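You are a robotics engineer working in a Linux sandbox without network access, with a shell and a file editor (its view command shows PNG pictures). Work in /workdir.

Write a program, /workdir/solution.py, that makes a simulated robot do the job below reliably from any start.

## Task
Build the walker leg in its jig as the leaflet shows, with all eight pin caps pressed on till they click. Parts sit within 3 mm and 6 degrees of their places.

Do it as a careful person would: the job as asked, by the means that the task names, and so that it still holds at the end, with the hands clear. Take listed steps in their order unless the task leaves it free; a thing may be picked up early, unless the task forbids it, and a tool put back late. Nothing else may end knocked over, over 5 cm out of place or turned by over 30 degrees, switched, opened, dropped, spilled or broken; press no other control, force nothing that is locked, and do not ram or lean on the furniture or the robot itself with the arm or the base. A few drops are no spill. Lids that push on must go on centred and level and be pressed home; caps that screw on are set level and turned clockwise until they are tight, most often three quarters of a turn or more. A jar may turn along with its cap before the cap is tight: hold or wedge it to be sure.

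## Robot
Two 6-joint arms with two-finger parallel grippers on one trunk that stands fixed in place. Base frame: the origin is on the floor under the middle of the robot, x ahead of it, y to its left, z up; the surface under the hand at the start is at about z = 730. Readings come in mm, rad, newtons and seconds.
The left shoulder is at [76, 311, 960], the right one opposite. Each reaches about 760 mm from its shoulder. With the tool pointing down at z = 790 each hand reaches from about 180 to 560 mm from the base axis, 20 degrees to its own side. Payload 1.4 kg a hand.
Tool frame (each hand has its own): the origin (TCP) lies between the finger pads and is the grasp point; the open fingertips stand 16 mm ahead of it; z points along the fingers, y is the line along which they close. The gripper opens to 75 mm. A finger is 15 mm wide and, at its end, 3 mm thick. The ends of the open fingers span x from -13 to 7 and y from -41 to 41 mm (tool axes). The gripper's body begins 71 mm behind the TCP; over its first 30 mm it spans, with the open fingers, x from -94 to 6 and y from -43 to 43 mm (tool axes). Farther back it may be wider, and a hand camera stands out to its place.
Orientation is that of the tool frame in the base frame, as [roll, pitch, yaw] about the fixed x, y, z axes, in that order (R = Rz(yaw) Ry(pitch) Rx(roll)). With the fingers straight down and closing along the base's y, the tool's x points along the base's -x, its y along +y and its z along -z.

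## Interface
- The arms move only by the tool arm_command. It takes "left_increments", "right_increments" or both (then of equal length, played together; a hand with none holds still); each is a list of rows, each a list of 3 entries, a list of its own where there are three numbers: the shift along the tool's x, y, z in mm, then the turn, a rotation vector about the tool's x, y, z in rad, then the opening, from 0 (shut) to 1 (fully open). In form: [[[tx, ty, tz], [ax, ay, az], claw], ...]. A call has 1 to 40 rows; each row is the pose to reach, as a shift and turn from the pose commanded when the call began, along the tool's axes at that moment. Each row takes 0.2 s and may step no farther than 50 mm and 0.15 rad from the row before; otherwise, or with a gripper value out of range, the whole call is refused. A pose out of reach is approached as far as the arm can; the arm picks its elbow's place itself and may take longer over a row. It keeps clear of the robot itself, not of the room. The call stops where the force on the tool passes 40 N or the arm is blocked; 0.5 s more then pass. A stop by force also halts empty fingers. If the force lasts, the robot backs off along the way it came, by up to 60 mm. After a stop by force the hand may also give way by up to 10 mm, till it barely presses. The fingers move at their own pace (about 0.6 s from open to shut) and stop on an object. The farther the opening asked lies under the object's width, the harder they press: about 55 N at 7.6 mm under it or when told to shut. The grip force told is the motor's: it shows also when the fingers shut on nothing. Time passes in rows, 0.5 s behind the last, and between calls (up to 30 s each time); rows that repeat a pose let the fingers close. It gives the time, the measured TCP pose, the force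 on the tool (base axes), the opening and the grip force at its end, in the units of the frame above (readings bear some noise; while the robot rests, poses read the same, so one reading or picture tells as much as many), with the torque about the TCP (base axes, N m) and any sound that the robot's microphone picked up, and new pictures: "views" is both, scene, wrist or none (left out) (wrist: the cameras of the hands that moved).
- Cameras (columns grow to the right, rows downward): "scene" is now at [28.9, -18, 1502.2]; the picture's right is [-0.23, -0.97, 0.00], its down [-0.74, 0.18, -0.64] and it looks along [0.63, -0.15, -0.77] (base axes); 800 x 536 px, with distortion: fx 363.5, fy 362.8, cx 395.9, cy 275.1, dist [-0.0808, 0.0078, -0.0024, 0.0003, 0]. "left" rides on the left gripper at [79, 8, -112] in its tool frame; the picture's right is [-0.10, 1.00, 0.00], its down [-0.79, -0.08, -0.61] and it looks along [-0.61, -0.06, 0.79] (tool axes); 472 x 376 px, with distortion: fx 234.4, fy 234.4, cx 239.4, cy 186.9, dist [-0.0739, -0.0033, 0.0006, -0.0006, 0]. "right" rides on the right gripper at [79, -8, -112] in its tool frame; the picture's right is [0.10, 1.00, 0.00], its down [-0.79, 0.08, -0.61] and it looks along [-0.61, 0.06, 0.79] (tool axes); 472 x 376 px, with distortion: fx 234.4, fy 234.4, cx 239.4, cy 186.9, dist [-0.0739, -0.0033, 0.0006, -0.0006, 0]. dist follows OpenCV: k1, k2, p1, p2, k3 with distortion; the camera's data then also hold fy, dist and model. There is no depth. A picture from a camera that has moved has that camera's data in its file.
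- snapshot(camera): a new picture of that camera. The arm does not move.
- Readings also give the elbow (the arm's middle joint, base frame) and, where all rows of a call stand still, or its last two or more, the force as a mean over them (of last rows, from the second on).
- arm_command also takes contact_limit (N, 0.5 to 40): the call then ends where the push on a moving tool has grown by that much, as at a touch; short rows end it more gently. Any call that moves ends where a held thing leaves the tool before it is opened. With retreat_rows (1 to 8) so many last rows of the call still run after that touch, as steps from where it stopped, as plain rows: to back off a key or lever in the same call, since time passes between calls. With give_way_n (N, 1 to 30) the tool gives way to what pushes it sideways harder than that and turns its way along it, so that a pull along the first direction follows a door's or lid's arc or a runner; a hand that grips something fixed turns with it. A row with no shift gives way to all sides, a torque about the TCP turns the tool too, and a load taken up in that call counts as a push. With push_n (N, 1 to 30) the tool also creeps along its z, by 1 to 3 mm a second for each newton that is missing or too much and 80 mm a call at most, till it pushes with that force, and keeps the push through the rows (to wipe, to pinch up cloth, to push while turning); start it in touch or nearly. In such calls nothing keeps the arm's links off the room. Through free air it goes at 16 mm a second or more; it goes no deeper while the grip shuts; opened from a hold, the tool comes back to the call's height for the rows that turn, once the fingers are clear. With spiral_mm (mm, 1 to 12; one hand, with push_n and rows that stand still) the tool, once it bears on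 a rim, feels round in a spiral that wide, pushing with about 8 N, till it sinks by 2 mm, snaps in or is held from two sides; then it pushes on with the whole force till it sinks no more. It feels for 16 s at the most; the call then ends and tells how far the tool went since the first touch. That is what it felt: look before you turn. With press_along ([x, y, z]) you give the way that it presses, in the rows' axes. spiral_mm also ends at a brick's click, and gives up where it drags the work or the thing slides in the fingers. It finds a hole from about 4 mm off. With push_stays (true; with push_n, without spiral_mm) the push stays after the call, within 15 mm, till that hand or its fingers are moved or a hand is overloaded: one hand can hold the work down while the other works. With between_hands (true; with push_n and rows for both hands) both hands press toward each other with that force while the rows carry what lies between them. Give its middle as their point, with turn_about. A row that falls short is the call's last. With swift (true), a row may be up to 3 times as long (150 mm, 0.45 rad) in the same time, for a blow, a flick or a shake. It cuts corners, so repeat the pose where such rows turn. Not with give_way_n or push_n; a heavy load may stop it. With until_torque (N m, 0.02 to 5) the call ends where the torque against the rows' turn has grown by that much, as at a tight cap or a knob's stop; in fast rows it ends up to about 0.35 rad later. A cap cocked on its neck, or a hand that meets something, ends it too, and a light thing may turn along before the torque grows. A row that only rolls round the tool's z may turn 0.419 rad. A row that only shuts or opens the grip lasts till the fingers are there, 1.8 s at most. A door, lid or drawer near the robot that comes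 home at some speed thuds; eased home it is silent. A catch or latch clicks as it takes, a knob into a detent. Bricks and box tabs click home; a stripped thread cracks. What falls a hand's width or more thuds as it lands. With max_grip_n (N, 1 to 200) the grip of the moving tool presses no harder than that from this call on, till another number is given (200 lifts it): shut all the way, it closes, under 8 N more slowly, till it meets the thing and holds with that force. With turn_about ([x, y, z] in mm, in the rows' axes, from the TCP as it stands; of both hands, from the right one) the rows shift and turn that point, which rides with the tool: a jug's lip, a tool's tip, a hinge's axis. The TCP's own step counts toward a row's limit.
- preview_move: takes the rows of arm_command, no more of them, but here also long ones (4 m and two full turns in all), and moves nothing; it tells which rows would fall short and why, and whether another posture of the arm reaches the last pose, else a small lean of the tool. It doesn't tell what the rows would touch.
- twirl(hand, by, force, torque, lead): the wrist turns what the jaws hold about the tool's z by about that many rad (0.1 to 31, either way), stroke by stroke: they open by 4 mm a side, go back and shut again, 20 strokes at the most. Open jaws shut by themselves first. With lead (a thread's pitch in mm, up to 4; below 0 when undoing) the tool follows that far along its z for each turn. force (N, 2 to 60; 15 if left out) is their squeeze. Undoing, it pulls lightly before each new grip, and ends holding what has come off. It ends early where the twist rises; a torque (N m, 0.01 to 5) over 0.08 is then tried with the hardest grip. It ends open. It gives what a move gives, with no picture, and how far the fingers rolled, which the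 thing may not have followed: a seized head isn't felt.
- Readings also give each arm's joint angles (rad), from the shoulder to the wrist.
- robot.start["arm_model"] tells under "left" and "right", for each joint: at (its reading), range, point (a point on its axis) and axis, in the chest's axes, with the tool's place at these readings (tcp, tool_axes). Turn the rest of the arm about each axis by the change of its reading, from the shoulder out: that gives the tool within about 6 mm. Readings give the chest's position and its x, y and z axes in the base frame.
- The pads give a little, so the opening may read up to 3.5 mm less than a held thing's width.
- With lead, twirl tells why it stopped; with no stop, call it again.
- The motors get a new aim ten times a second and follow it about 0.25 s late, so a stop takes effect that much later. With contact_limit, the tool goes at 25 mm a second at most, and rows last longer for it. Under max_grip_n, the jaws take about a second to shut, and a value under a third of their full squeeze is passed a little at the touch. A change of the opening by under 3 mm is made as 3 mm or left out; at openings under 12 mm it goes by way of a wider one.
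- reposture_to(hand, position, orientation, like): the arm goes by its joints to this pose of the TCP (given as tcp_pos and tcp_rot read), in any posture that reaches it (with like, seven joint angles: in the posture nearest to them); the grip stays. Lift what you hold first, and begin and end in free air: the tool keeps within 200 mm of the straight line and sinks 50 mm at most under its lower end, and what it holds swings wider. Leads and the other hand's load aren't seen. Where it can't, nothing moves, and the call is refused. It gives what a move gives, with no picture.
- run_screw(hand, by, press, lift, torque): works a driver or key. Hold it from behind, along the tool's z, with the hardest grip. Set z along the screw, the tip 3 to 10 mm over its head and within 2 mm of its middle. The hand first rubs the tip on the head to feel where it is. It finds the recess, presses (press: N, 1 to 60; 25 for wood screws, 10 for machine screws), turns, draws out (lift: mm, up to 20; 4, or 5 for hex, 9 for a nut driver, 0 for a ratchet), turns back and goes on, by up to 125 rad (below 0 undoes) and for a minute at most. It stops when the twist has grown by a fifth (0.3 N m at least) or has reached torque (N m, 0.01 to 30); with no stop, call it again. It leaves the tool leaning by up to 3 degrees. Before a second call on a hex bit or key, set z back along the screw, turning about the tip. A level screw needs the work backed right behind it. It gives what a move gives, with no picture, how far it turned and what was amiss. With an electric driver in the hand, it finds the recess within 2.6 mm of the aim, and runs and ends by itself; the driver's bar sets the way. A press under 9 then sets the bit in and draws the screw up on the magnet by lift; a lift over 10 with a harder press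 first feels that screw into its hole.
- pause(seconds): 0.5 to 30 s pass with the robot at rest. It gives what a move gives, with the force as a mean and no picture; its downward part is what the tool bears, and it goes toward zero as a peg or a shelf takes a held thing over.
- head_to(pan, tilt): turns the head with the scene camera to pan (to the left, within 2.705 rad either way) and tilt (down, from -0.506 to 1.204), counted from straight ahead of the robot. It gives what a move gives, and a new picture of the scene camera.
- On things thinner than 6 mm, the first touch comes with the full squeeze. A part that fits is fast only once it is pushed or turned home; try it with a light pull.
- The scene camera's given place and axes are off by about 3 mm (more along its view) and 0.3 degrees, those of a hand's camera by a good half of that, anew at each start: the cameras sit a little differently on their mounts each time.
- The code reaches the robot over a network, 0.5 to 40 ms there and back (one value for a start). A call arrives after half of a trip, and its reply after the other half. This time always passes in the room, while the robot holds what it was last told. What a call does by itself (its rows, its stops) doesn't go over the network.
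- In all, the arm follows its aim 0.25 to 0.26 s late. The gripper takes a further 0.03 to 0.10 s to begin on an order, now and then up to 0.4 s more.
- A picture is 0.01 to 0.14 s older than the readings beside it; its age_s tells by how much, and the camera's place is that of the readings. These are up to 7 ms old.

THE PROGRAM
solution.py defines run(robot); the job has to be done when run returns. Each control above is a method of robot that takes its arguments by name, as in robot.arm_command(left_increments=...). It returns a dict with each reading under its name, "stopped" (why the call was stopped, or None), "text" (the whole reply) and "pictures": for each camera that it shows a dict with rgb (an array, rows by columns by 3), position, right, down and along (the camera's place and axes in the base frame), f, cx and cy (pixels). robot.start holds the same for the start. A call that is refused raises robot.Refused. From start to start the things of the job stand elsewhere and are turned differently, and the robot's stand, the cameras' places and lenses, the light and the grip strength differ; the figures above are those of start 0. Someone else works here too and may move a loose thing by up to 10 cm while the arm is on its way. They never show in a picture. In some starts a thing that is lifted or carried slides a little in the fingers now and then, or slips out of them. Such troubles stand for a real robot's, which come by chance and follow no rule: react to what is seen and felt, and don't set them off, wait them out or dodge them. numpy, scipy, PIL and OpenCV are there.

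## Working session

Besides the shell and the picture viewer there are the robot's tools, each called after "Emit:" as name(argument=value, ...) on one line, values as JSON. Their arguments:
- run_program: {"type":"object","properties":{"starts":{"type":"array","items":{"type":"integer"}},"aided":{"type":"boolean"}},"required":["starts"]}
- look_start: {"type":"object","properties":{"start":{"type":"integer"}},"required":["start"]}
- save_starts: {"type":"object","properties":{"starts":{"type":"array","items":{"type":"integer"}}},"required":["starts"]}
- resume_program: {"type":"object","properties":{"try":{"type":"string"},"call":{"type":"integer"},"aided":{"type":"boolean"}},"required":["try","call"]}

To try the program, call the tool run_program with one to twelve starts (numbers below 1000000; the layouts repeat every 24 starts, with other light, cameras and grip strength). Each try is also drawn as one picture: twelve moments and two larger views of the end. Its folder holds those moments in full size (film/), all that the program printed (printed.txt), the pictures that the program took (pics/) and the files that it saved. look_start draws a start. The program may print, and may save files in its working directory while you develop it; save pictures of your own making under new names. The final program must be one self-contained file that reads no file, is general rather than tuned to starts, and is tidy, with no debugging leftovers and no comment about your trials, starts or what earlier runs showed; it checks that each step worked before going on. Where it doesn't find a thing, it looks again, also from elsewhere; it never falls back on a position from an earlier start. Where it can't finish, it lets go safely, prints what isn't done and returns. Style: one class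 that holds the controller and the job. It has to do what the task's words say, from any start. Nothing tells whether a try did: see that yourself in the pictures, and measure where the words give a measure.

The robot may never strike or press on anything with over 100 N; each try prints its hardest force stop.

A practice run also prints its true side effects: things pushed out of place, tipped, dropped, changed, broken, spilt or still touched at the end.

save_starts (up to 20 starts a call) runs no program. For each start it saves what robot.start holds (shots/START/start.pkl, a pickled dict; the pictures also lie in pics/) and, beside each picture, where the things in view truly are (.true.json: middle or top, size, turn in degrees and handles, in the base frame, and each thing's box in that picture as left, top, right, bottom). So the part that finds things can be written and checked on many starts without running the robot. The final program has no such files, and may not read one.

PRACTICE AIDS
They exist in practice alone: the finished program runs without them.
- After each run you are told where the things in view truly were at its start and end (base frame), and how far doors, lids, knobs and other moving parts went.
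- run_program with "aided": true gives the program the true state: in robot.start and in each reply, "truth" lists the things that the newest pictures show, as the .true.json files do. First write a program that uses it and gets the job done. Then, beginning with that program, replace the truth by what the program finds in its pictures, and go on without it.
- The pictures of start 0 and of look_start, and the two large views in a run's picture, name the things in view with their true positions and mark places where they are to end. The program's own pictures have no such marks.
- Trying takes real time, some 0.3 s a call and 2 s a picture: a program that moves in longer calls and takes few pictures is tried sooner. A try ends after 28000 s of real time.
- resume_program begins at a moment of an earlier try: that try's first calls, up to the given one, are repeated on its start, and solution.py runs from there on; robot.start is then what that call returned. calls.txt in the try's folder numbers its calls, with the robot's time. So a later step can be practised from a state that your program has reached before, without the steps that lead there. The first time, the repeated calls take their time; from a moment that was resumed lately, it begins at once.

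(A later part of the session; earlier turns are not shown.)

```bash
cd /workdir && cat src/30_vision.py src/40_plan.py
```

```text
# ---------------------------------------------------------------- fitting shapes to pictures

def make_view(picture):
    """A picture with its camera's data; 'free' marks the pixels that may be used."""
    U, _, V = np.linalg.svd(np.c_[picture['right'], picture['down'], picture['along']])
    rgb = np.ascontiguousarray(picture['rgb'], np.uint8)
    free = np.zeros(rgb.shape[:2], bool)
    free[3:-3, 3:-3] = True
    return Record(rgb=rgb, image=rgb.astype(np.float32), free=free, T=pose(picture['position'], U @ V), maps=None,
                  f=np.array([picture['f'], picture.get('fy', picture['f'])]), c=np.array([picture['cx'], picture['cy']]),
                  dist=np.array(picture.get('dist', np.zeros(5)), float))


def project(view, points):
    p = (points - view.T[:3, 3]) @ view.T[:3, :3]
    x, y = np.moveaxis(np.clip(p[..., :2] / np.maximum(p[..., 2:], 1e-3), -5, 5), -1, 0)
    r = np.minimum(x * x + y * y, 2.2)
    k1, k2, p1, p2, k3 = view.dist
    g = 1 + r * (k1 + r * (k2 + r * k3))
    return np.stack([x * g + 2 * p1 * x * y + p2 * (r + 2 * x * x), y * g + p1 * (r + 2 * y * y) + 2 * p2 * x * y], -1) * view.f + view.c


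def rays(view, pixels):
    K = np.array([[view.f[0], 0, view.c[0]], [0, view.f[1], view.c[1]], [0, 0, 1]])
    a = cv2.undistortPoints(np.asarray(pixels, float).reshape(-1, 1, 2), K, view.dist)[:, 0]
    return unit(np.c_[a, np.ones(len(a))]) @ view.T[:3, :3].T


def on_plane(view, pixels, z):
    d = rays(view, pixels)
    return view.T[:3, 3] + d * ((z - view.T[2, 3]) / np.minimum(d[:, 2], -0.02))[:, None]


def at(image, pixels):
    """The image's values at the nearest pixels."""
    u, v = np.moveaxis(np.round(pixels).astype(int), -1, 0)
    return image[np.clip(v, 0, image.shape[0] - 1), np.clip(u, 0, image.shape[1] - 1)]


def fill(image, polygon, value=1):
    cv2.fillPoly(image, [np.round(np.clip(polygon, -4000, 4000) * 16).astype(np.int32)], value, shift=4)


def convex(points):
    return cv2.convexHull(np.asarray(points, np.float32))[:, 0]


def disc(radius):
    return cv2.getStructuringElement(cv2.MORPH_ELLIPSE, (2 * radius + 1, 2 * radius + 1))


def mask_hand(view, tool, width):
    """Takes the fingers and the gripper's body out of a hand camera's free pixels."""
    mask = np.zeros(view.free.shape, np.uint8)
    for side in (0, 1):
        for (x0, z0), (x1, z1) in zip(FINGER[2:], FINGER[3:]):
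            piece = fingers(width, np.array([(7, z0), (x0, z0), (x1, z1), (7, z1)])).reshape(2, -1, 3)[side]
            fill(mask, convex(project(view, apply(tool, piece))))
    fill(mask, convex(project(view, apply(tool, grid([-94, 7], [-66, 0, 66], [-66, -150])))))
    view.free &= cv2.dilate(mask, disc(4)) == 0


def hidden(body, points, eye):
    """Which of the points the body hides from the eye (all in the body's frame)."""
    far = norm(eye - points)
    D = (eye - points) / far[:, None]
    rise = np.where(np.abs(D[:, 2]) < 1e-6, 1e-6, D[:, 2])
    out = np.zeros(len(points), bool)
    for A, B, bottom, top in body.walls:
        t0, t1 = (bottom + 0.05 - points[:, 2]) / rise, (top - 0.05 - points[:, 2]) / rise
        enter, leave = np.maximum(np.minimum(t0, t1), 0.6), np.minimum(np.maximum(t0, t1), far)
        c = (A.min(0) + A.max(0)) / 2
        miss = np.abs(D[:, 0] * (c[1] - points[:, 1]) - D[:, 1] * (c[0] - points[:, 0]))
        k = np.flatnonzero((leave > enter) & (miss <= norm(A - c).max() * norm(D[:, :2])) & ~out)
        if not len(k):
            continue
        p, d = points[k, :2], D[k, :2]
        n = np.c_[-d[:, 1], d[:, 0]]
        a, b = (n @ ends.T - (n * p).sum(1)[:, None] for ends in (A, B))
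        i, j = np.nonzero((a > 0) != (b > 0))
        crossing = A[j] + (B[j] - A[j]) * (a[i, j] / (a[i, j] - b[i, j]))[:, None]
        t = ((crossing - p[i]) * d[i]).sum(1) / (d[i] ** 2).sum(1)
        before = np.bincount(i, t < enter[k][i], len(k))
        within = np.bincount(i, (t >= enter[k][i]) & (t <= leave[k][i]), len(k))
        out[k] = (before % 2 == 1) | (within > 0)
    return out


def seen_edges(view, bodies, others=()):
    """The edge samples of the bodies, each a (shape, pose), that the camera sees past them and the others."""
    rows = []
    for body, T in bodies:
        to_eye = apply(inv(T), [view.T[:3, 3]]) - body.points
        left, right = (body.left * to_eye).sum(1) > 0, (body.right * to_eye).sum(1) > 0
        k = (left != right) | (left & right & body.sharp)
        rows.append(np.c_[apply(T, body.points[k]), body.tangents[k] @ T[:3, :3].T, body.weights[k],
                          np.where(left[k], body.tones[k, 0], body.tones[k, 1])])
    edges = np.vstack(rows)
    edges = edges[((edges[:, :3] - view.T[:3, 3]) @ view.T[:3, 2] > 20) & at(view.free, project(view, edges[:, :3]))]
    for body, T in [*bodies, *others]:
        edges = edges[~hidden(body, apply(inv(T), edges[:, :3]), apply(inv(T), [view.T[:3, 3]])[0])]
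    return edges


def trace(view, edges, motion):
    """Moved edge samples: their places, pixels, normals in the picture and weights."""
    points = apply(motion, edges[:, :3])
    pixels = project(view, points)
    t = project(view, points + 0.1 * edges[:, 3:6] @ motion[:3, :3].T) - pixels
    return points, pixels, unit(np.c_[-t[:, 1], t[:, 0]]), edges[:, 6] * np.minimum(1, 15 * norm(t))


def find_edges(view, pixels, normals, reach, tones):
    """Offset along the normal and strength of the likeliest edge near each pixel."""
    s = np.arange(-np.ceil(reach) - 2, np.ceil(reach) + 2.1, 0.5)
    line = (pixels[:, None] + s[:, None] * normals[:, None]).astype(np.float32)
    aside = np.c_[normals[:, 1], -normals[:, 0]].astype(np.float32)[:, None]
    profile = sum(cv2.remap(view.image, line + a * aside, None, cv2.INTER_CUBIC, borderMode=cv2.BORDER_REPLICATE) for a in (-1, 0, 1)) / 3
    slope = (profile[:, 3:] + profile[:, 2:-1] / 2 - profile[:, 1:-2] / 2 - profile[:, :-3]) / 1.75
    g, s = norm(slope), (s[3:] + s[:-3]) / 2
    peak = (g[:, 1:-1] >= g[:, :-2]) & (g[:, 1:-1] > g[:, 2:]) & (slope[:, 1:-1].sum(2) * tones[:, None] >= 0)
    score = peak * np.sqrt(np.maximum(g[:, 1:-1] - 3, 0)) * np.exp(-0.5 * (s[1:-1] / (0.7 * reach)) ** 2)
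    i, j = np.arange(len(g)), score.argmax(1) + 1
    offset = s[j] + 0.25 * (g[i, j - 1] - g[i, j + 1]) / np.minimum(g[i, j - 1] - 2 * g[i, j] + g[i, j + 1], -1e-6)
    before, after = profile[i, j - 1].mean(1), profile[i, j + 4].mean(1)
    offset -= 0.35 * (before - after) / (before + after + 1)  # bright areas bleed into dark ones
    found = score[i, j - 1] > 0
    return offset * found, g[i, j] * found


def belief(shift, turn, axes=np.eye(3)):
    """Information on a nudge, from its spreads along and about the given axes."""
    A = np.kron(np.eye(2), axes)
    return A @ np.diag(np.r_[np.broadcast_to(shift, 3), np.broadcast_to(turn, 3)] ** -2.0) @ A.T


FINE, COARSE = (3, 2, 2, 1.5, 1.5), (8, 6, 5, 4, 3, 2, 2, 1.5, 1.5)


def fit(view, bodies, T, prior, reaches=FINE, others=(), start=None):
    """Fits a rigid group of (shape, pose in the group) to the picture's edges, held to T by the prior.

    Gives the pose, the share of its edges that were found there, their number and the information won.
    """
    expected, T = T, T if start is None else start
    for i, reach in enumerate(reaches):
        if i % 3 == 0:
            edges, back = seen_edges(view, [(body, T @ inner) for body, inner in bodies], others), inv(T)
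        if len(edges) < 8:
            return Record(T=T, score=0.0, count=0.0, info=prior)
        points, pixels, normals, weights = trace(view, edges, T @ back)
        offset, strength = find_edges(view, pixels, normals, reach, edges[:, 7])
        G = np.stack([((project(view, points + 0.1 * axis) - pixels) * normals).sum(1) * 10 for axis in (X, Y, Z)], 1)
        J = np.c_[G, np.cross(points - T[:3, 3], G)]
        trust, step, pull = weights * strength ** 2 / (strength ** 2 + 150), np.zeros(6), prior @ gap(T, expected)
        for _ in range(3):
            w = trust / (1 + ((offset - J @ step) / (0.25 * reach)) ** 2)
            info = J.T @ (J * w[:, None]) + prior
            step = np.linalg.solve(info, J.T @ (w * offset) + pull)
        T = nudged(T, step)
    score = (trust * np.exp(-0.5 * ((offset - J @ step) / 0.6) ** 2)).sum() / weights.sum()
    return Record(T=T, score=score, count=weights.sum(), info=info)


def slide(view, bodies, T, reach):
    """The pose, swung about the camera, whose edges best meet the picture's within so many pixels; and how well."""
    if view.maps is None:
        smooth = cv2.GaussianBlur(view.image, (0, 0), 0.8)
        gx, gy = cv2.Sobel(smooth, -1, 1, 0) / 8, cv2.Sobel(smooth, -1, 0, 1) / 8
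        g = [norm(gx * np.cos(a) + gy * np.sin(a)) for a in np.arange(8) * np.pi / 8]
        g = [np.maximum(g[i] - g[i - 4], 0) ** 2 for i in range(8)]
        view.maps = np.pad([cv2.GaussianBlur(np.float32(e / (e + 60) * view.free), (0, 0), 1.0) for e in g], ((0, 0), (60, 60), (60, 60)))
    edges = seen_edges(view, [(body, T @ inner) for body, inner in bodies])
    if len(edges) < 8:
        return T, 0.0
    _, pixels, normals, weights = trace(view, edges, np.eye(4))
    bins = np.round(np.arctan2(normals[:, 1], normals[:, 0]) * 8 / np.pi).astype(int) % 8
    votes = sum(w * view.maps[b, v - reach:v + reach + 1, u - reach:u + reach + 1]
                for b, (u, v), w in zip(bins, pixels.round().astype(int) + 60, weights))
    middle = np.average(pixels, 0, weights)
    a, b = rays(view, [middle, middle + np.unravel_index(votes.argmax(), votes.shape)[::-1] - reach])
    eye = view.T[:3, 3]
    return pose(eye, rot(np.cross(a, b))) @ pose(-eye) @ T, votes.max() / weights.sum()


# ---------------------------------------------------------------- how the parts can be held and laid down

PAD = np.array([1.0, 0.0, 11.0])


def inside(body, points, margin):
    """Which points (any array of them, in the body's frame) lie over the margin deep in the body."""
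    hit = np.zeros(points.shape[:-1], bool)
    for A, _, bottom, top in body.walls:
        plan = np.zeros((480, 480), np.uint8)
        fill(plan, A * 4 + 240)
        plan = cv2.erode(plan, disc(round(4 * margin)))
        hit |= (at(plan, points[..., :2] * 4 + 240) > 0) & (points[..., 2] > bottom + margin) & (points[..., 2] < top - margin)
    return hit


def pinches(body, axis, low, high, centre, penalty=0.0):
    """Tool poses in a part's frame that close along an axis on the box from low to high, with a cost for each."""
    low, high, a = np.array(low, float), np.array(high, float), np.eye(3)[axis]
    width = (high - low) @ a
    low, high = low + a * width / 2, high - a * width / 2
    middle, half = (low + high) / 2, (high - low) / 2
    face = middle + grid(*[np.linspace(-h, h, int(min(2 * h, 40)) + 1) for h in half])
    spots = middle + grid(*[np.linspace(-h, h, 2 * int(h / 1.5) + 1) if h < 9.5 else np.linspace(-h, h, 7) * min(0.9, 18 / h) for h in half])
    base = np.c_[np.cross(a, np.roll(a, 1)), a, np.roll(a, 1)]
    R = np.vstack([about(axis, np.arange(48) * np.pi / 24) @ base @ about(2, flip) for flip in (0, np.pi)])
    G = pose(spots[:, None] - R @ PAD, R).reshape(-1, 4, 4)
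    p = apply(inv(G), face)
    touch = (p[..., 2] < 16) & (p[..., 2] > -12) & (p[..., 0] < 7) & (p[..., 0] > -4.5 - 0.85 * (16 - p[..., 2]))
    area = touch.mean(1) * np.prod(np.delete(high - low, axis))
    lever = touch @ face / np.maximum(touch.sum(1), 1)[:, None] - centre
    ample = min(150, 0.75 * np.prod(np.delete(high - low, axis)))
    cost = penalty + 4 * np.maximum(1 - area / ample, 0) ** 2 + (norm(lever - np.outer(lever @ a, a)) / 16) ** 2
    keep = area > 0.25 * ample
    keep[keep] = ~inside(body, apply(G[keep], fingers(width + 1, along(FINGER[:5], 3))), 0.25).any(1)
    return G[keep], np.full(keep.sum(), width), cost[keep]


def resting(body, R):
    """The pose of a body turned by R with its lowest point on the ground and its middle over the origin."""
    p = body.hull @ R.T
    return pose(-np.r_[(p.min(0) + p.max(0))[:2] / 2, p[:, 2].min()], R)


def kind_of(name, centre, boxes, symmetries=(np.eye(3),), lays=(np.eye(3),), sides=(), topples=()):
    """All that is known of a kind of part.

    boxes: where it can be pinched; lays: the attitudes it may be put down in; sides: others that it may be found in;
    topples: further leans from which it falls into the first of these.
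    """
    body, centre = SHAPES[name], np.array(centre, float)
    grasps, widths, costs = (np.concatenate(a) for a in zip(*[pinches(body, *box[:3], centre, *box[3:]) for box in boxes]))
    leans = [(np.eye(3), 0.0)] + [(R, 3.0) for R in topples]
    return Record(name=name, body=body, centre=centre, grasps=grasps, widths=widths, costs=costs,
                  radius=norm(body.hull[:, :2]).max(), rests=[resting(body, R) for R in (*lays, *sides)],
                  symmetries=np.array([pose(centre, R) @ pose(-centre) for R in symmetries]),
                  lays=[(resting(body, lean @ R), resting(body, R), cost) for R in lays for lean, cost in leans])


def catalogue():
    quarter, half, upright = np.pi / 2, np.pi, np.eye(3)
    ends = [about(0, half)] + [about(axis, a) for axis in (0, 1) for a in (-quarter, quarter)]
    tips = [about(axis, a) for axis in (0, 1) for a in (-0.25, 0.25)]
    kinds = [
        kind_of('hip', (0.5, 0, 8), [(0, (-24.5, -17, 0), (24.5, 17, 16)), (1, (-15, -27, 0), (24, 27, 16))], sides=ends, topples=tips),
        kind_of('knee', (0, 0, 8), [(0, (-26, -20, 0), (26, 20, 16)), (1, (-20, -27, 0), (20, 27, 16))],
                (upright, about(2, half)), sides=ends, topples=tips),
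        kind_of('foot', (0, -8, 8), [(0, (-20, -36, 0), (20, -20, 16), 0.3), (0, (-20, -5, 0), (20, 11, 16)),
                                     (1, (-17, -39.5, 0), (1, 14.5, 16))], sides=ends, topples=tips),
        kind_of('sole', (3, -3, 8), [(0, (-9, -22, 0), (9, -4, 16)), (0, (0.4, -2, 0), (9, 24, 16), 0.5),
                                     (1, (-9, -23, 0), (-2, -3, 16), 2), (2, (0.4, -20, 0), (9, 14, 16), 1)],
                lays=(upright, about(1, quarter)), sides=(about(0, half), about(1, -quarter)), topples=tips[2:]),
        kind_of('cap', (0, 0, 6), [(1, (-3, -7, 0), (3, 7, 12)), (2, (-5, -5, 0), (5, 5, 12), 2)], about(2, np.arange(24) * half / 12),
                lays=(upright, about(1, quarter)), sides=(about(1, half),), topples=[about(1, a) for a in (-0.3, 0.3)])]
    for name in ('thigh', 'shin'):
        kinds.append(kind_of(name, (0, 0, 4), [(1, (-34, -7, 0), (34, 7, 8)), (2, (-30, -7, 0), (30, 7, 8), 1)],
                             [upright] + [about(axis, half) for axis in range(3)], lays=(upright, about(0, half)),
                             sides=(about(0, quarter),), topples=[about(0, a) for a in (-0.85, 0.85)] + tips[2:]))
    return {kind.name: kind for kind in kinds}


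# ---------------------------------------------------------------- room for the hand

def relief_pixels(points):
    return points[..., :2] + [0, 750]


def relief_of(patches):
    """Maps of the height of what stands on the table, from (outline, height) patches: a sharp one and a blunt one."""
    heights = np.full((1500, 950), TABLE, np.float32)
    for ring, height in sorted(patches, key=lambda patch: patch[1]):
        fill(heights, relief_pixels(ring), float(height))
    return Record(sharp=cv2.dilate(heights, disc(1)), blunt=cv2.dilate(heights, np.ones((19, 19), np.uint8)))


def patches_of(body, T):
    if T[2, 2] > 0.995:
        return [(p, p[:, 2].max()) for p in (apply(T, c[len(c) // 2:]) for c in body.corners)]
    return [(convex(p[:, :2]), p[:, 2].max()) for p in (apply(T, c) for c in body.corners)]


def headroom(heights, points):
    ground = at(heights, relief_pixels(points)) if np.ndim(heights) else heights
    return (points[..., 2] - ground).min(-1)


def hand_room(relief, T, width):
    """Height of the fingertips, and of the rest of the hand, over what lies below them."""
    def spread(outline):
        sides = np.repeat([-0.5, 0.5], 2 * len(outline))[:, None]
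        return apply(T, fingers(0, outline)) + sides * (np.asarray(width)[..., None] * T[..., :3, 1])[..., None, :]
    return (headroom(relief.sharp, spread(FINGER_END)),
            np.minimum(headroom(relief.blunt, spread(FINGER_ROOT)), headroom(relief.blunt, apply(T, HAND_BODY))))


FLAT = Record(sharp=0.0, blunt=0.0)


def room_cost(relief, T, width, play):
    """Cost of the closeness of a hand to the things around while it opens from a width by so much."""
    tips, body = np.minimum(hand_room(relief, T, width), hand_room(relief, T, np.minimum(width + play, OPEN)))
    cost = (np.maximum(2.5 - tips, 0) / 1.5) ** 2 + (np.maximum(14 - body, 0) / 7) ** 2
    return np.where((tips > 0.5) & (body > 3.5), cost, np.inf)


def posture_cost(side, error, T, rise, care=1.0):
    """Cost of the postures that tool poses call for, there and so much higher; infinite where there is none."""
    cost = np.full(T.shape[:-2], np.inf)
    down = T[..., 2, 2] < -0.5
    T = T[down]
    q, above = joints_for(side, T, error, TYPICAL_LOAD), joints_for(side, shifted(T, rise * Z), error, TYPICAL_LOAD)
    margin, trunk = np.minimum(reach_margin(q), reach_margin(above) + 0.02), trunk_gap(T)
    price = (care * (2.5 * np.arccos(np.minimum(-T[:, 2, 2], 1)) ** 2 + (np.maximum(0.95 - q[:, 2], 0) / 0.4) ** 2)
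             + (np.maximum(0.2 - margin, 0) / 0.12) ** 2 + (np.maximum(35 - trunk, 0) / 20) ** 2 + (np.maximum(q[:, 2] - 2.55, 0) / 0.2) ** 2)
    cost[down] = np.where((margin > 0.035) & (trunk > -5), price, np.inf)
    return cost


TYPICAL_LOAD = np.array([0, 1.05, 0.45, 0.03, 0, 0])
REGRASP_COST = 6.0


def cheapest_of_each_turn(grasps, costs):
    order = np.argsort(costs)[:np.isfinite(costs).sum()]
    return order[np.sort(np.unique(np.round(grasps[order, :3, 1:3].reshape(-1, 6), 3) + 0.0, axis=0, return_index=True)[1])][:40]


def seats_of_leg():
    """Each part's seat in the jig's frame, in the leaflet's order."""
    seats = [(name, pose((*SEATS[name], POCKET_FLOOR))) for name in ('hip', 'knee', 'foot', 'sole')]
    pins = np.vstack([np.add(PINS[name], SEATS[name]) for name in ('hip', 'knee', 'foot')])
    for name, i in (('thigh', 0), ('thigh', 1), ('shin', 4), ('shin', 5)):
        dx, dy = pins[i + 2] - pins[i]
        seats.append((name, pose((*(pins[i] + pins[i + 2]) / 2, BLOCK_TOP), about(2, np.arctan2(dy, dx)))))
    seats += [('cap', pose((*pin, LINK_TOP))) for pin in pins]
    return [Record(name=name, T=T, filled=False) for name, T in seats]
```

```bash
cd /workdir && cat src/45_survey.py src/55_entry.py src/60_arms.py src/70_seeing.py
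```

```text
# ---------------------------------------------------------------- finding things on the table

CELL = 2.0
CELLS = grid(np.arange(150, 860, CELL), np.arange(-750, 750, CELL)).reshape(-1, 750, 2)
HUES = {'knee': (0.36, 0.17), 'foot': (0.08, 0.14), 'thigh': (-0.38, 0.17), 'shin': (np.pi, 0.4)}
FOOTPRINTS = {'hip': (42, 42), 'knee': (42, 42), 'foot': (54, 30), 'sole': (70, 10), 'thigh': (76, 9), 'shin': (90, 9)}


def tints(rgb):
    """Brightness, greenness and warmth of colours, on a logarithmic scale."""
    return np.log(np.float32(rgb) + 8) @ np.float32([(1 / 3, -0.5, 1), (1 / 3, 1, 0), (1 / 3, -0.5, -1)])


def ramp(value, low, high):
    return np.clip((value - low) / (high - low), 0, 1)


def likeness(tint, name):
    """How well tints agree with the colour of a kind of part."""
    vivid = norm(tint[..., 1:])
    if name not in HUES:
        return ramp(vivid, 0.45, 0.25)
    hue, spread = HUES[name]
    off = np.angle((tint[..., 2] + 1j * tint[..., 1]) * np.exp(-1j * hue))
    return ramp(vivid, 0.3, 0.7) * np.exp(-0.5 * (off / spread) ** 2)


def from_above(view, z):
    """The picture's tints over the table's cells at a height, and which cells it shows."""
    points = np.dstack([CELLS, np.full(CELLS.shape[:2], z)])
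    pixels = np.float32(project(view, points))
    shown = at(view.free, pixels) & (unit(points - view.T[:3, 3]) @ view.T[:3, 2] > 0.58)
    return tints(cv2.remap(view.rgb, pixels, None, cv2.INTER_LINEAR)), shown


def covered(T, size):
    """The cells under a rectangle about a pose."""
    return (np.abs((CELLS - T[:2, 3]) @ T[:2, :2]) < np.divide(size, 2)).all(-1)


def stencil(size, yaw):
    reach = np.ceil(norm(np.array(size)) / 2 / CELL) * CELL
    line = np.arange(-reach, reach + 1, CELL)
    p = grid(line, line).reshape(len(line), -1, 2) @ about(2, yaw)[:2, :2]
    return np.float32(ramp(np.divide(size, 2) - np.abs(p), -CELL / 2, CELL / 2).prod(-1))


def best_rectangle(weights, size, z):
    """The pose of the rectangle that covers the most weight, and the mean weight under it."""
    def best(yaws):
        sums = [cv2.filter2D(np.float32(weights), -1, stencil(size, yaw), borderType=cv2.BORDER_CONSTANT) for yaw in yaws]
        k = np.argmax([s.max() for s in sums])
        return yaws[k], sums[k]

    yaw, sums = best(best(np.arange(0, np.pi, np.pi / 18))[0] + np.linspace(-0.1, 0.1, 17))
    return pose((*CELLS[sums > sums.max() - 0.5].mean(0), z), about(2, yaw)), sums.max() * CELL ** 2 / np.prod(size)


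def greenness(tint):
    return ramp(tint[..., 1], 0.07, 0.14) * (np.abs(tint[..., 2]) < 0.4)


def find_board(view):
    tint, shown = from_above(view, BOARD)
    board, share = best_rectangle((greenness(tint) - 0.3) * shown, BOARD_SIZE, BOARD)
    return board if share > 0.15 else None


def find_jig(view, board, built):
    """The jig's pose as the head camera shows it, or None."""
    tint, shown = from_above(view, BOARD + 10)
    weights = np.where(covered(board, BOARD_SIZE) & shown, 0.6 - greenness(tint), 0)
    T, share = best_rectangle(weights, (300, 118), BOARD)
    prior = belief((5, 5, 0.3), (0.002, 0.002, 0.03))
    found = max((fit(view, built, T @ pose(R=about(2, yaw)), prior, (3, 3) + FINE) for yaw in (0, np.pi)), key=lambda f: f.score)
    return pose((*found.T[:2, 3], BOARD), about(2, yaw_of(found.T))) if share > 0.25 and found.score > 0.2 else None


def yaw_of(T):
    return np.arctan2(T[1, 0], T[0, 0])


def hints(view, allowed, names):
    """Places where a picture suggests parts of these kinds, the likeliest first."""
    tint, shown = from_above(view, BOARD + 7)
    smooth = cv2.medianBlur(np.uint8(np.clip(tint * [40, 200, 100] + [0, 128, 128], 0, 255)), 51)
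    lighter, greener, _ = np.moveaxis(tint - (smooth - np.float32([0, 128, 128])) / np.float32([40, 200, 100]), -1, 0)
    standing_out = {'hip': np.maximum(ramp(lighter, 0.03, 0.2), 0.5 * ramp(-lighter, 0.05, 0.2) * (greener > -0.06)),
                    'sole': np.maximum(ramp(-lighter, 0.1, 0.4), ramp(-greener, 0.05, 0.13) * ramp(lighter, 0.25, 0.05))}
    found = []
    for name in names:
        if name == 'cap':
            light = cv2.GaussianBlur(tint[..., 0], (0, 0), 1.3)
            ring = np.sort([np.roll(light, np.round(7.5 * about(2, a)[:2, 0]).astype(int), (0, 1)) for a in np.arange(12) * np.pi / 6], 0)
            score = (np.minimum(ring[1] - light, 0.7) * 1.4 + 0.1 * (ring[6] - light)) * likeness(cv2.blur(tint, (5, 5)), name)
        else:
            match, size = np.float32(likeness(tint, name) * standing_out.get(name, 1) * shown), FOOTPRINTS[name]
            score = np.full(match.shape, -1.0)
            for yaw in np.arange(0, np.pi, np.pi / (4 if size[1] > 20 else 14)):
                core, near, far = (stencil(np.add(size, grow), yaw) for grow in (0, 26, 44))
                core, near, far = ((cv2.filter2D(match, -1, k), k.sum()) for k in (core, near, far))
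                score = np.maximum(score, core[0] / core[1] - 1.5 * (far[0] - near[0]) / (far[1] - near[1]))
        score = score * (allowed & shown)
        for _ in range(16 if name == 'cap' else 5):
            i = np.unravel_index(score.argmax(), score.shape)
            if score[i] > 0.13:
                found.append(Record(name=name, xy=CELLS[i], score=score[i]))
            score[norm(CELLS - CELLS[i]) < (13 if name == 'cap' else 30)] = 0
    return sorted(found, key=lambda hint: -hint.score)


# ---------------------------------------------------------------- how each part goes into its seat

SOLE_PROUD = 10.0

# depth: how far the part sinks from the first touch. A part without a lead-in comes tilted by lean about the corner
# low, off toward the middle of its pocket, and is then slid into the pocket's corner and set level.
ENTRIES = {
    'hip': Record(depth=5, low=(-20, -22.5, 0), lean=(0.06, -0.06, 0), toward=(-1, -1, 0), push=7),
    'knee': Record(depth=5, low=(-24, -25, 0), lean=(0.06, -0.06, 0), toward=(-1, -1, 0), push=7),
    'foot': Record(depth=5, low=(-19, -38.5, 0), lean=(0.06, -0.06, 0), toward=(-1, -1, 0), push=7),
    'sole': Record(depth=16, low=(-9, -3, 0), lean=(-0.1, 0, 0), toward=(-0.8, 1, 0), push=5),
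    'thigh': Record(depth=15, low=None, push=5),
    'shin': Record(depth=15, low=None, push=5),
    'cap': Record(depth=7, low=None, push=24),
}


class Setback(Exception):
    """A step did not work out; the part has to be looked for again."""


class LegBuilder:
    """Controls both arms and does the job."""

    def __init__(self, robot):
        self.robot = robot
        self.arms = [Record(name=name, side=side, error=ERROR_MEAN.copy(), doubt=np.diag(ERROR_SPREAD ** 2), q=None,
                            lag=0.0, trail=np.zeros(6), claw=1.0, held=None, calibrated=False)
                     for name, side in (('left', 1), ('right', -1))]
        self.note(robot.start)
        for arm in self.arms:
            arm.aim = arm.q
            arm.mount = inv(forward(arm.side, arm.q)) @ make_view(robot.start['pictures'][arm.name]).T
        self.kinds, self.seats = catalogue(), seats_of_leg()
        self.built = [(SHAPES['jig'], np.eye(4))]
        self.jig, self.jig_doubt, self.board = None, np.zeros(3), None
        self.loose, self.busy = [], None

    # ------------------------------------------------------------ readings

    def note(self, reply):
        """Takes in the readings of a reply."""
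        for arm in self.arms:
            read = pose(reply[arm.name + '_tcp_pos'], Rotation.from_euler('xyz', reply[arm.name + '_tcp_rot']).as_matrix())
            q = inverse(arm.side, read)
            moved = np.zeros(6) if arm.q is None else q - arm.q
            arm.lag = np.clip(arm.lag - moved[0], -SHOULDER_PLAY, SHOULDER_PLAY)
            keep = np.ones(30)
            keep[REST] = np.exp(-norm(moved) / 0.5)
            arm.error *= keep
            arm.doubt = arm.doubt * np.outer(keep, keep) + np.diag((1 - keep ** 2) * ERROR_SPREAD ** 2)
            arm.q, arm.load, arm.width = q, gravity(arm.side, q), reply[arm.name + '_gripper_width']
        return reply

    def tool(self, arm, error=None):
        """Where the tool truly is."""
        return true_tool(arm.side, arm.q + np.r_[arm.lag, np.zeros(5)], arm.error if error is None else error, arm.load)

    def camera(self, arm, error=None):
        error = arm.error if error is None else error
        return self.tool(arm, error) @ nudged(arm.mount, error[MOUNT])

    def carried(self, arm):
        return self.tool(arm) @ arm.held.grip

    # ------------------------------------------------------------ moving

    def joints(self, arm, T):
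        load = gravity(arm.side, joints_for(arm.side, T, arm.error))
        return joints_for(arm.side, T, arm.error, load) - np.r_[arm.lag, np.zeros(5)]

    def steer(self, arm, T, force=np.zeros(3), point=None):
        """The joint aim that holds the tool at T while it exerts a force at a point."""
        q = self.joints(arm, T)
        aim = inverse(arm.side, nudged(forward(arm.side, q), arm.trail))
        return aim if point is None else aim + leverage(arm.side, q, point) @ force / STIFFNESS

    def play(self, arm, steps):
        """Moves through the steps, each a joint aim and the least number of rows to get there. Gives the replies' text."""
        aims, text = [arm.aim], ''
        for goal, rows in steps:
            goal = np.clip(goal, LIMITS[0] + 0.004, LIMITS[1] - 0.004)
            path = forward(arm.side, np.linspace(aims[-1], goal, 9))
            strides = np.array([gap(A, B) for A, B in zip(path, path[1:])]) * 8
            need = max(norm(strides[:, :3]).max() / 42, norm(strides[:, 3:]).max() / 0.13, np.abs(goal - aims[-1]).max() / 0.14)
            aims += list(np.linspace(aims[-1], goal, max(rows, int(need) + 1) + 1)[1:])
        aims = np.array(aims[1:])
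        while len(aims):
            rows = inv(forward(arm.side, arm.aim)) @ forward(arm.side, aims[:40])
            turns = Rotation.from_matrix(rows[:, :3, :3]).as_rotvec()
            count = np.argmax(np.r_[norm(turns), 4] > 2.8)
            increments = [[T[:3, 3].tolist(), turn.tolist(), float(arm.claw)] for T, turn in zip(rows[:count], turns)]
            reply = self.note(self.robot.arm_command(**{arm.name + '_increments': increments}, views='none'))
            arm.aim, aims, text = aims[count - 1], aims[count:], text + reply['text']
            if reply['stopped']:
                arm.aim = arm.q
                raise Setback(reply['stopped'])
            if 'out of reach' in reply['text']:
                arm.aim = arm.q
                return text
        return text

    def move(self, arm, T, rows=1):
        arm.trail = np.zeros(6)
        self.play(arm, [(self.joints(arm, T), rows)])

    def lower(self, arm, T, height):
        """Comes down slowly to a height over T, and learns by how much the tool trails its aim."""
        goal = self.steer(arm, nudged(T, height * slant(arm.side, self.as_read(arm, T))))
        far = norm(gap(forward(arm.side, arm.aim), forward(arm.side, goal))[:3])
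        brisk = [(goal + (arm.aim - goal) * 9 / far, int(far / 14))] if far > 14 else []
        self.play(arm, brisk + [(goal, 3)])
        arm.trail = gap(forward(arm.side, arm.q), forward(arm.side, arm.aim))

    def as_read(self, arm, T):
        return forward(arm.side, self.joints(arm, T))

    def set_opening(self, arm, width, rows=3):
        arm.claw = np.clip(width / OPEN, 0, 1)
        self.play(arm, [(arm.aim, rows)])

    def travel(self, arm, T):
        """Goes up as far as need be, across and down to T."""
        def truly(q):
            return stand(arm.side, arm.error) @ forward(arm.side, q + arm.error[OFFSET] + arm.error[SAG] * arm.load)

        end, relief = self.joints(arm, T), self.relief()
        q = np.linspace(arm.q, end, int(np.abs(end - arm.q).max() / 0.1) + 2)
        line, lift = truly(q), np.zeros((len(q), 3))
        load = apply(arm.held.grip, arm.held.kind.body.hull) if arm.held else np.zeros((1, 3))
        least = min(20, *trunk_gap(line[[0, -1]]))
        for _ in range(4):
            poses = truly(q)
            room = np.minimum(np.min(hand_room(relief, poses, arm.width), 0), headroom(relief.blunt, apply(poses, load)))
            want = np.c_[np.maximum(least - trunk_gap(poses), 0), np.zeros(len(q)), np.clip(24 - room, 0, 120)]
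            if want.max() < 3:
                break
            lift += cv2.dilate(want, np.ones((5, 1), np.uint8))
            q = np.clip(joints_for(arm.side, shifted(line, lift), arm.error, arm.load), LIMITS[0] + 0.03, LIMITS[1] - 0.03)
        arm.trail = np.zeros(6)
        self.play(arm, [(aim, 1) for aim in (*q[int(lift[0, 2] == 0):], end)])
        if norm(gap(forward(arm.side, arm.q), forward(arm.side, arm.aim))[:3]) > 25:
            arm.aim = arm.q
            raise Setback('the arm did not get there')

    def park(self, arm):
        self.travel(arm, pose([250, 480 * arm.side, 980], tool_turn(0)))

    # ------------------------------------------------------------ seeing

    def look(self, arm):
        view = make_view(self.robot.snapshot(camera=arm.name)['pictures'][arm.name])
        view.T = self.camera(arm)
        mask_hand(view, self.tool(arm), arm.width)
        return view

    def standing(self):
        return [(body, self.jig @ T) for body, T in self.built]

    def sight_jig(self, arm, view, search=False):
        """Finds the jig in a hand camera's picture; learns the arm's errors from it, and how the jig has shifted."""
        others = [(arm.held.kind.body, self.carried(arm))] if arm.held else []
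        if search:
            starts = [slide(view, self.built, self.jig @ pose(R=about(2, a)), 40)[0] for a in np.radians([-6, -3, 0, 3, 6])]
            found = max((fit(view, self.built, T, belief(15, 0.1), (9, 9) + COARSE, others) for T in starts + [self.jig]), key=lambda f: f.score)
        else:
            found = fit(view, self.built, self.jig, belief(3, 0.015), (5, 4) + FINE, others)
        view.found = found
        if found.score < 0.3 or found.count < 40:
            return False
        seen = inv(view.T) @ found.T

        def jig(state):
            return nudged(self.jig, np.r_[state[30:32], 0, 0, 0, state[32]])

        def miss(state):
            return gap(jig(state), self.camera(arm, state[:30]) @ seen)

        state = before = np.r_[arm.error, 0, 0, 0]
        doubt = np.diag(np.r_[np.zeros(30), self.jig_doubt])
        doubt[:30, :30] = arm.doubt
        for _ in range(3):
            r = miss(state)
            J = np.array([(miss(state + d) - r) / 1e-5 for d in 1e-5 * np.eye(33)]).T
            S = J @ doubt @ J.T + np.linalg.inv(found.info) * 1.5
            gain = doubt @ J.T @ np.linalg.inv(S)
            r = r + J @ (before - state)
            state = before - gain @ r
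        view.chi = r @ np.linalg.solve(S, r)
        if view.chi > 40:
            return False
        doubt -= gain @ S @ gain.T
        arm.error, arm.doubt, self.jig, self.jig_doubt = state[:30], doubt[:30, :30], jig(state), np.diag(doubt)[30:]
        view.T = self.camera(arm)
        return True

    def calibrate(self, arm):
        """Looks at the jig from many sides."""
        centre = apply(self.jig, [(0, 0, 15)])[0]
        d = centre - shoulder(arm.side)
        heading = np.arctan2(d[1], d[0])
        sight = unit(np.array([-0.36, 0, 0.93]))
        for turn, pitch, roll, far in ((0, .1, 0, 300), (-.9, .2, 0, 240), (-1.6, 0, .4, 220), (-.7, .6, -.2, 220), (0, -.2, 0, 220), (.7, .6, .2, 220), (1.6, 0, -.4, 220), (.9, .1, 0, 220)):
            R = tool_turn(heading + turn, pitch, roll)
            T = pose(centre - R @ (arm.mount[:3, 3] + far * sight), R)
            if reach_margin(self.joints(arm, T)) < .03 or trunk_gap(T) < 20:
                continue
            self.move(arm, T)
            self.sight_jig(arm, self.look(arm), True)

    def check_grip(self, arm, view):
        """Finds how the part sits in the fingers."""
        tool, held = self.tool(arm), arm.held
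        found = fit(view, [(held.kind.body, np.eye(4))], tool @ held.grip, belief((1, 2, 1), (0.01, 0.02, 0.02), tool[:3, :3]), (5, 4) + FINE, self.standing())
        held.grip = inv(tool) @ found.T
        return found
```

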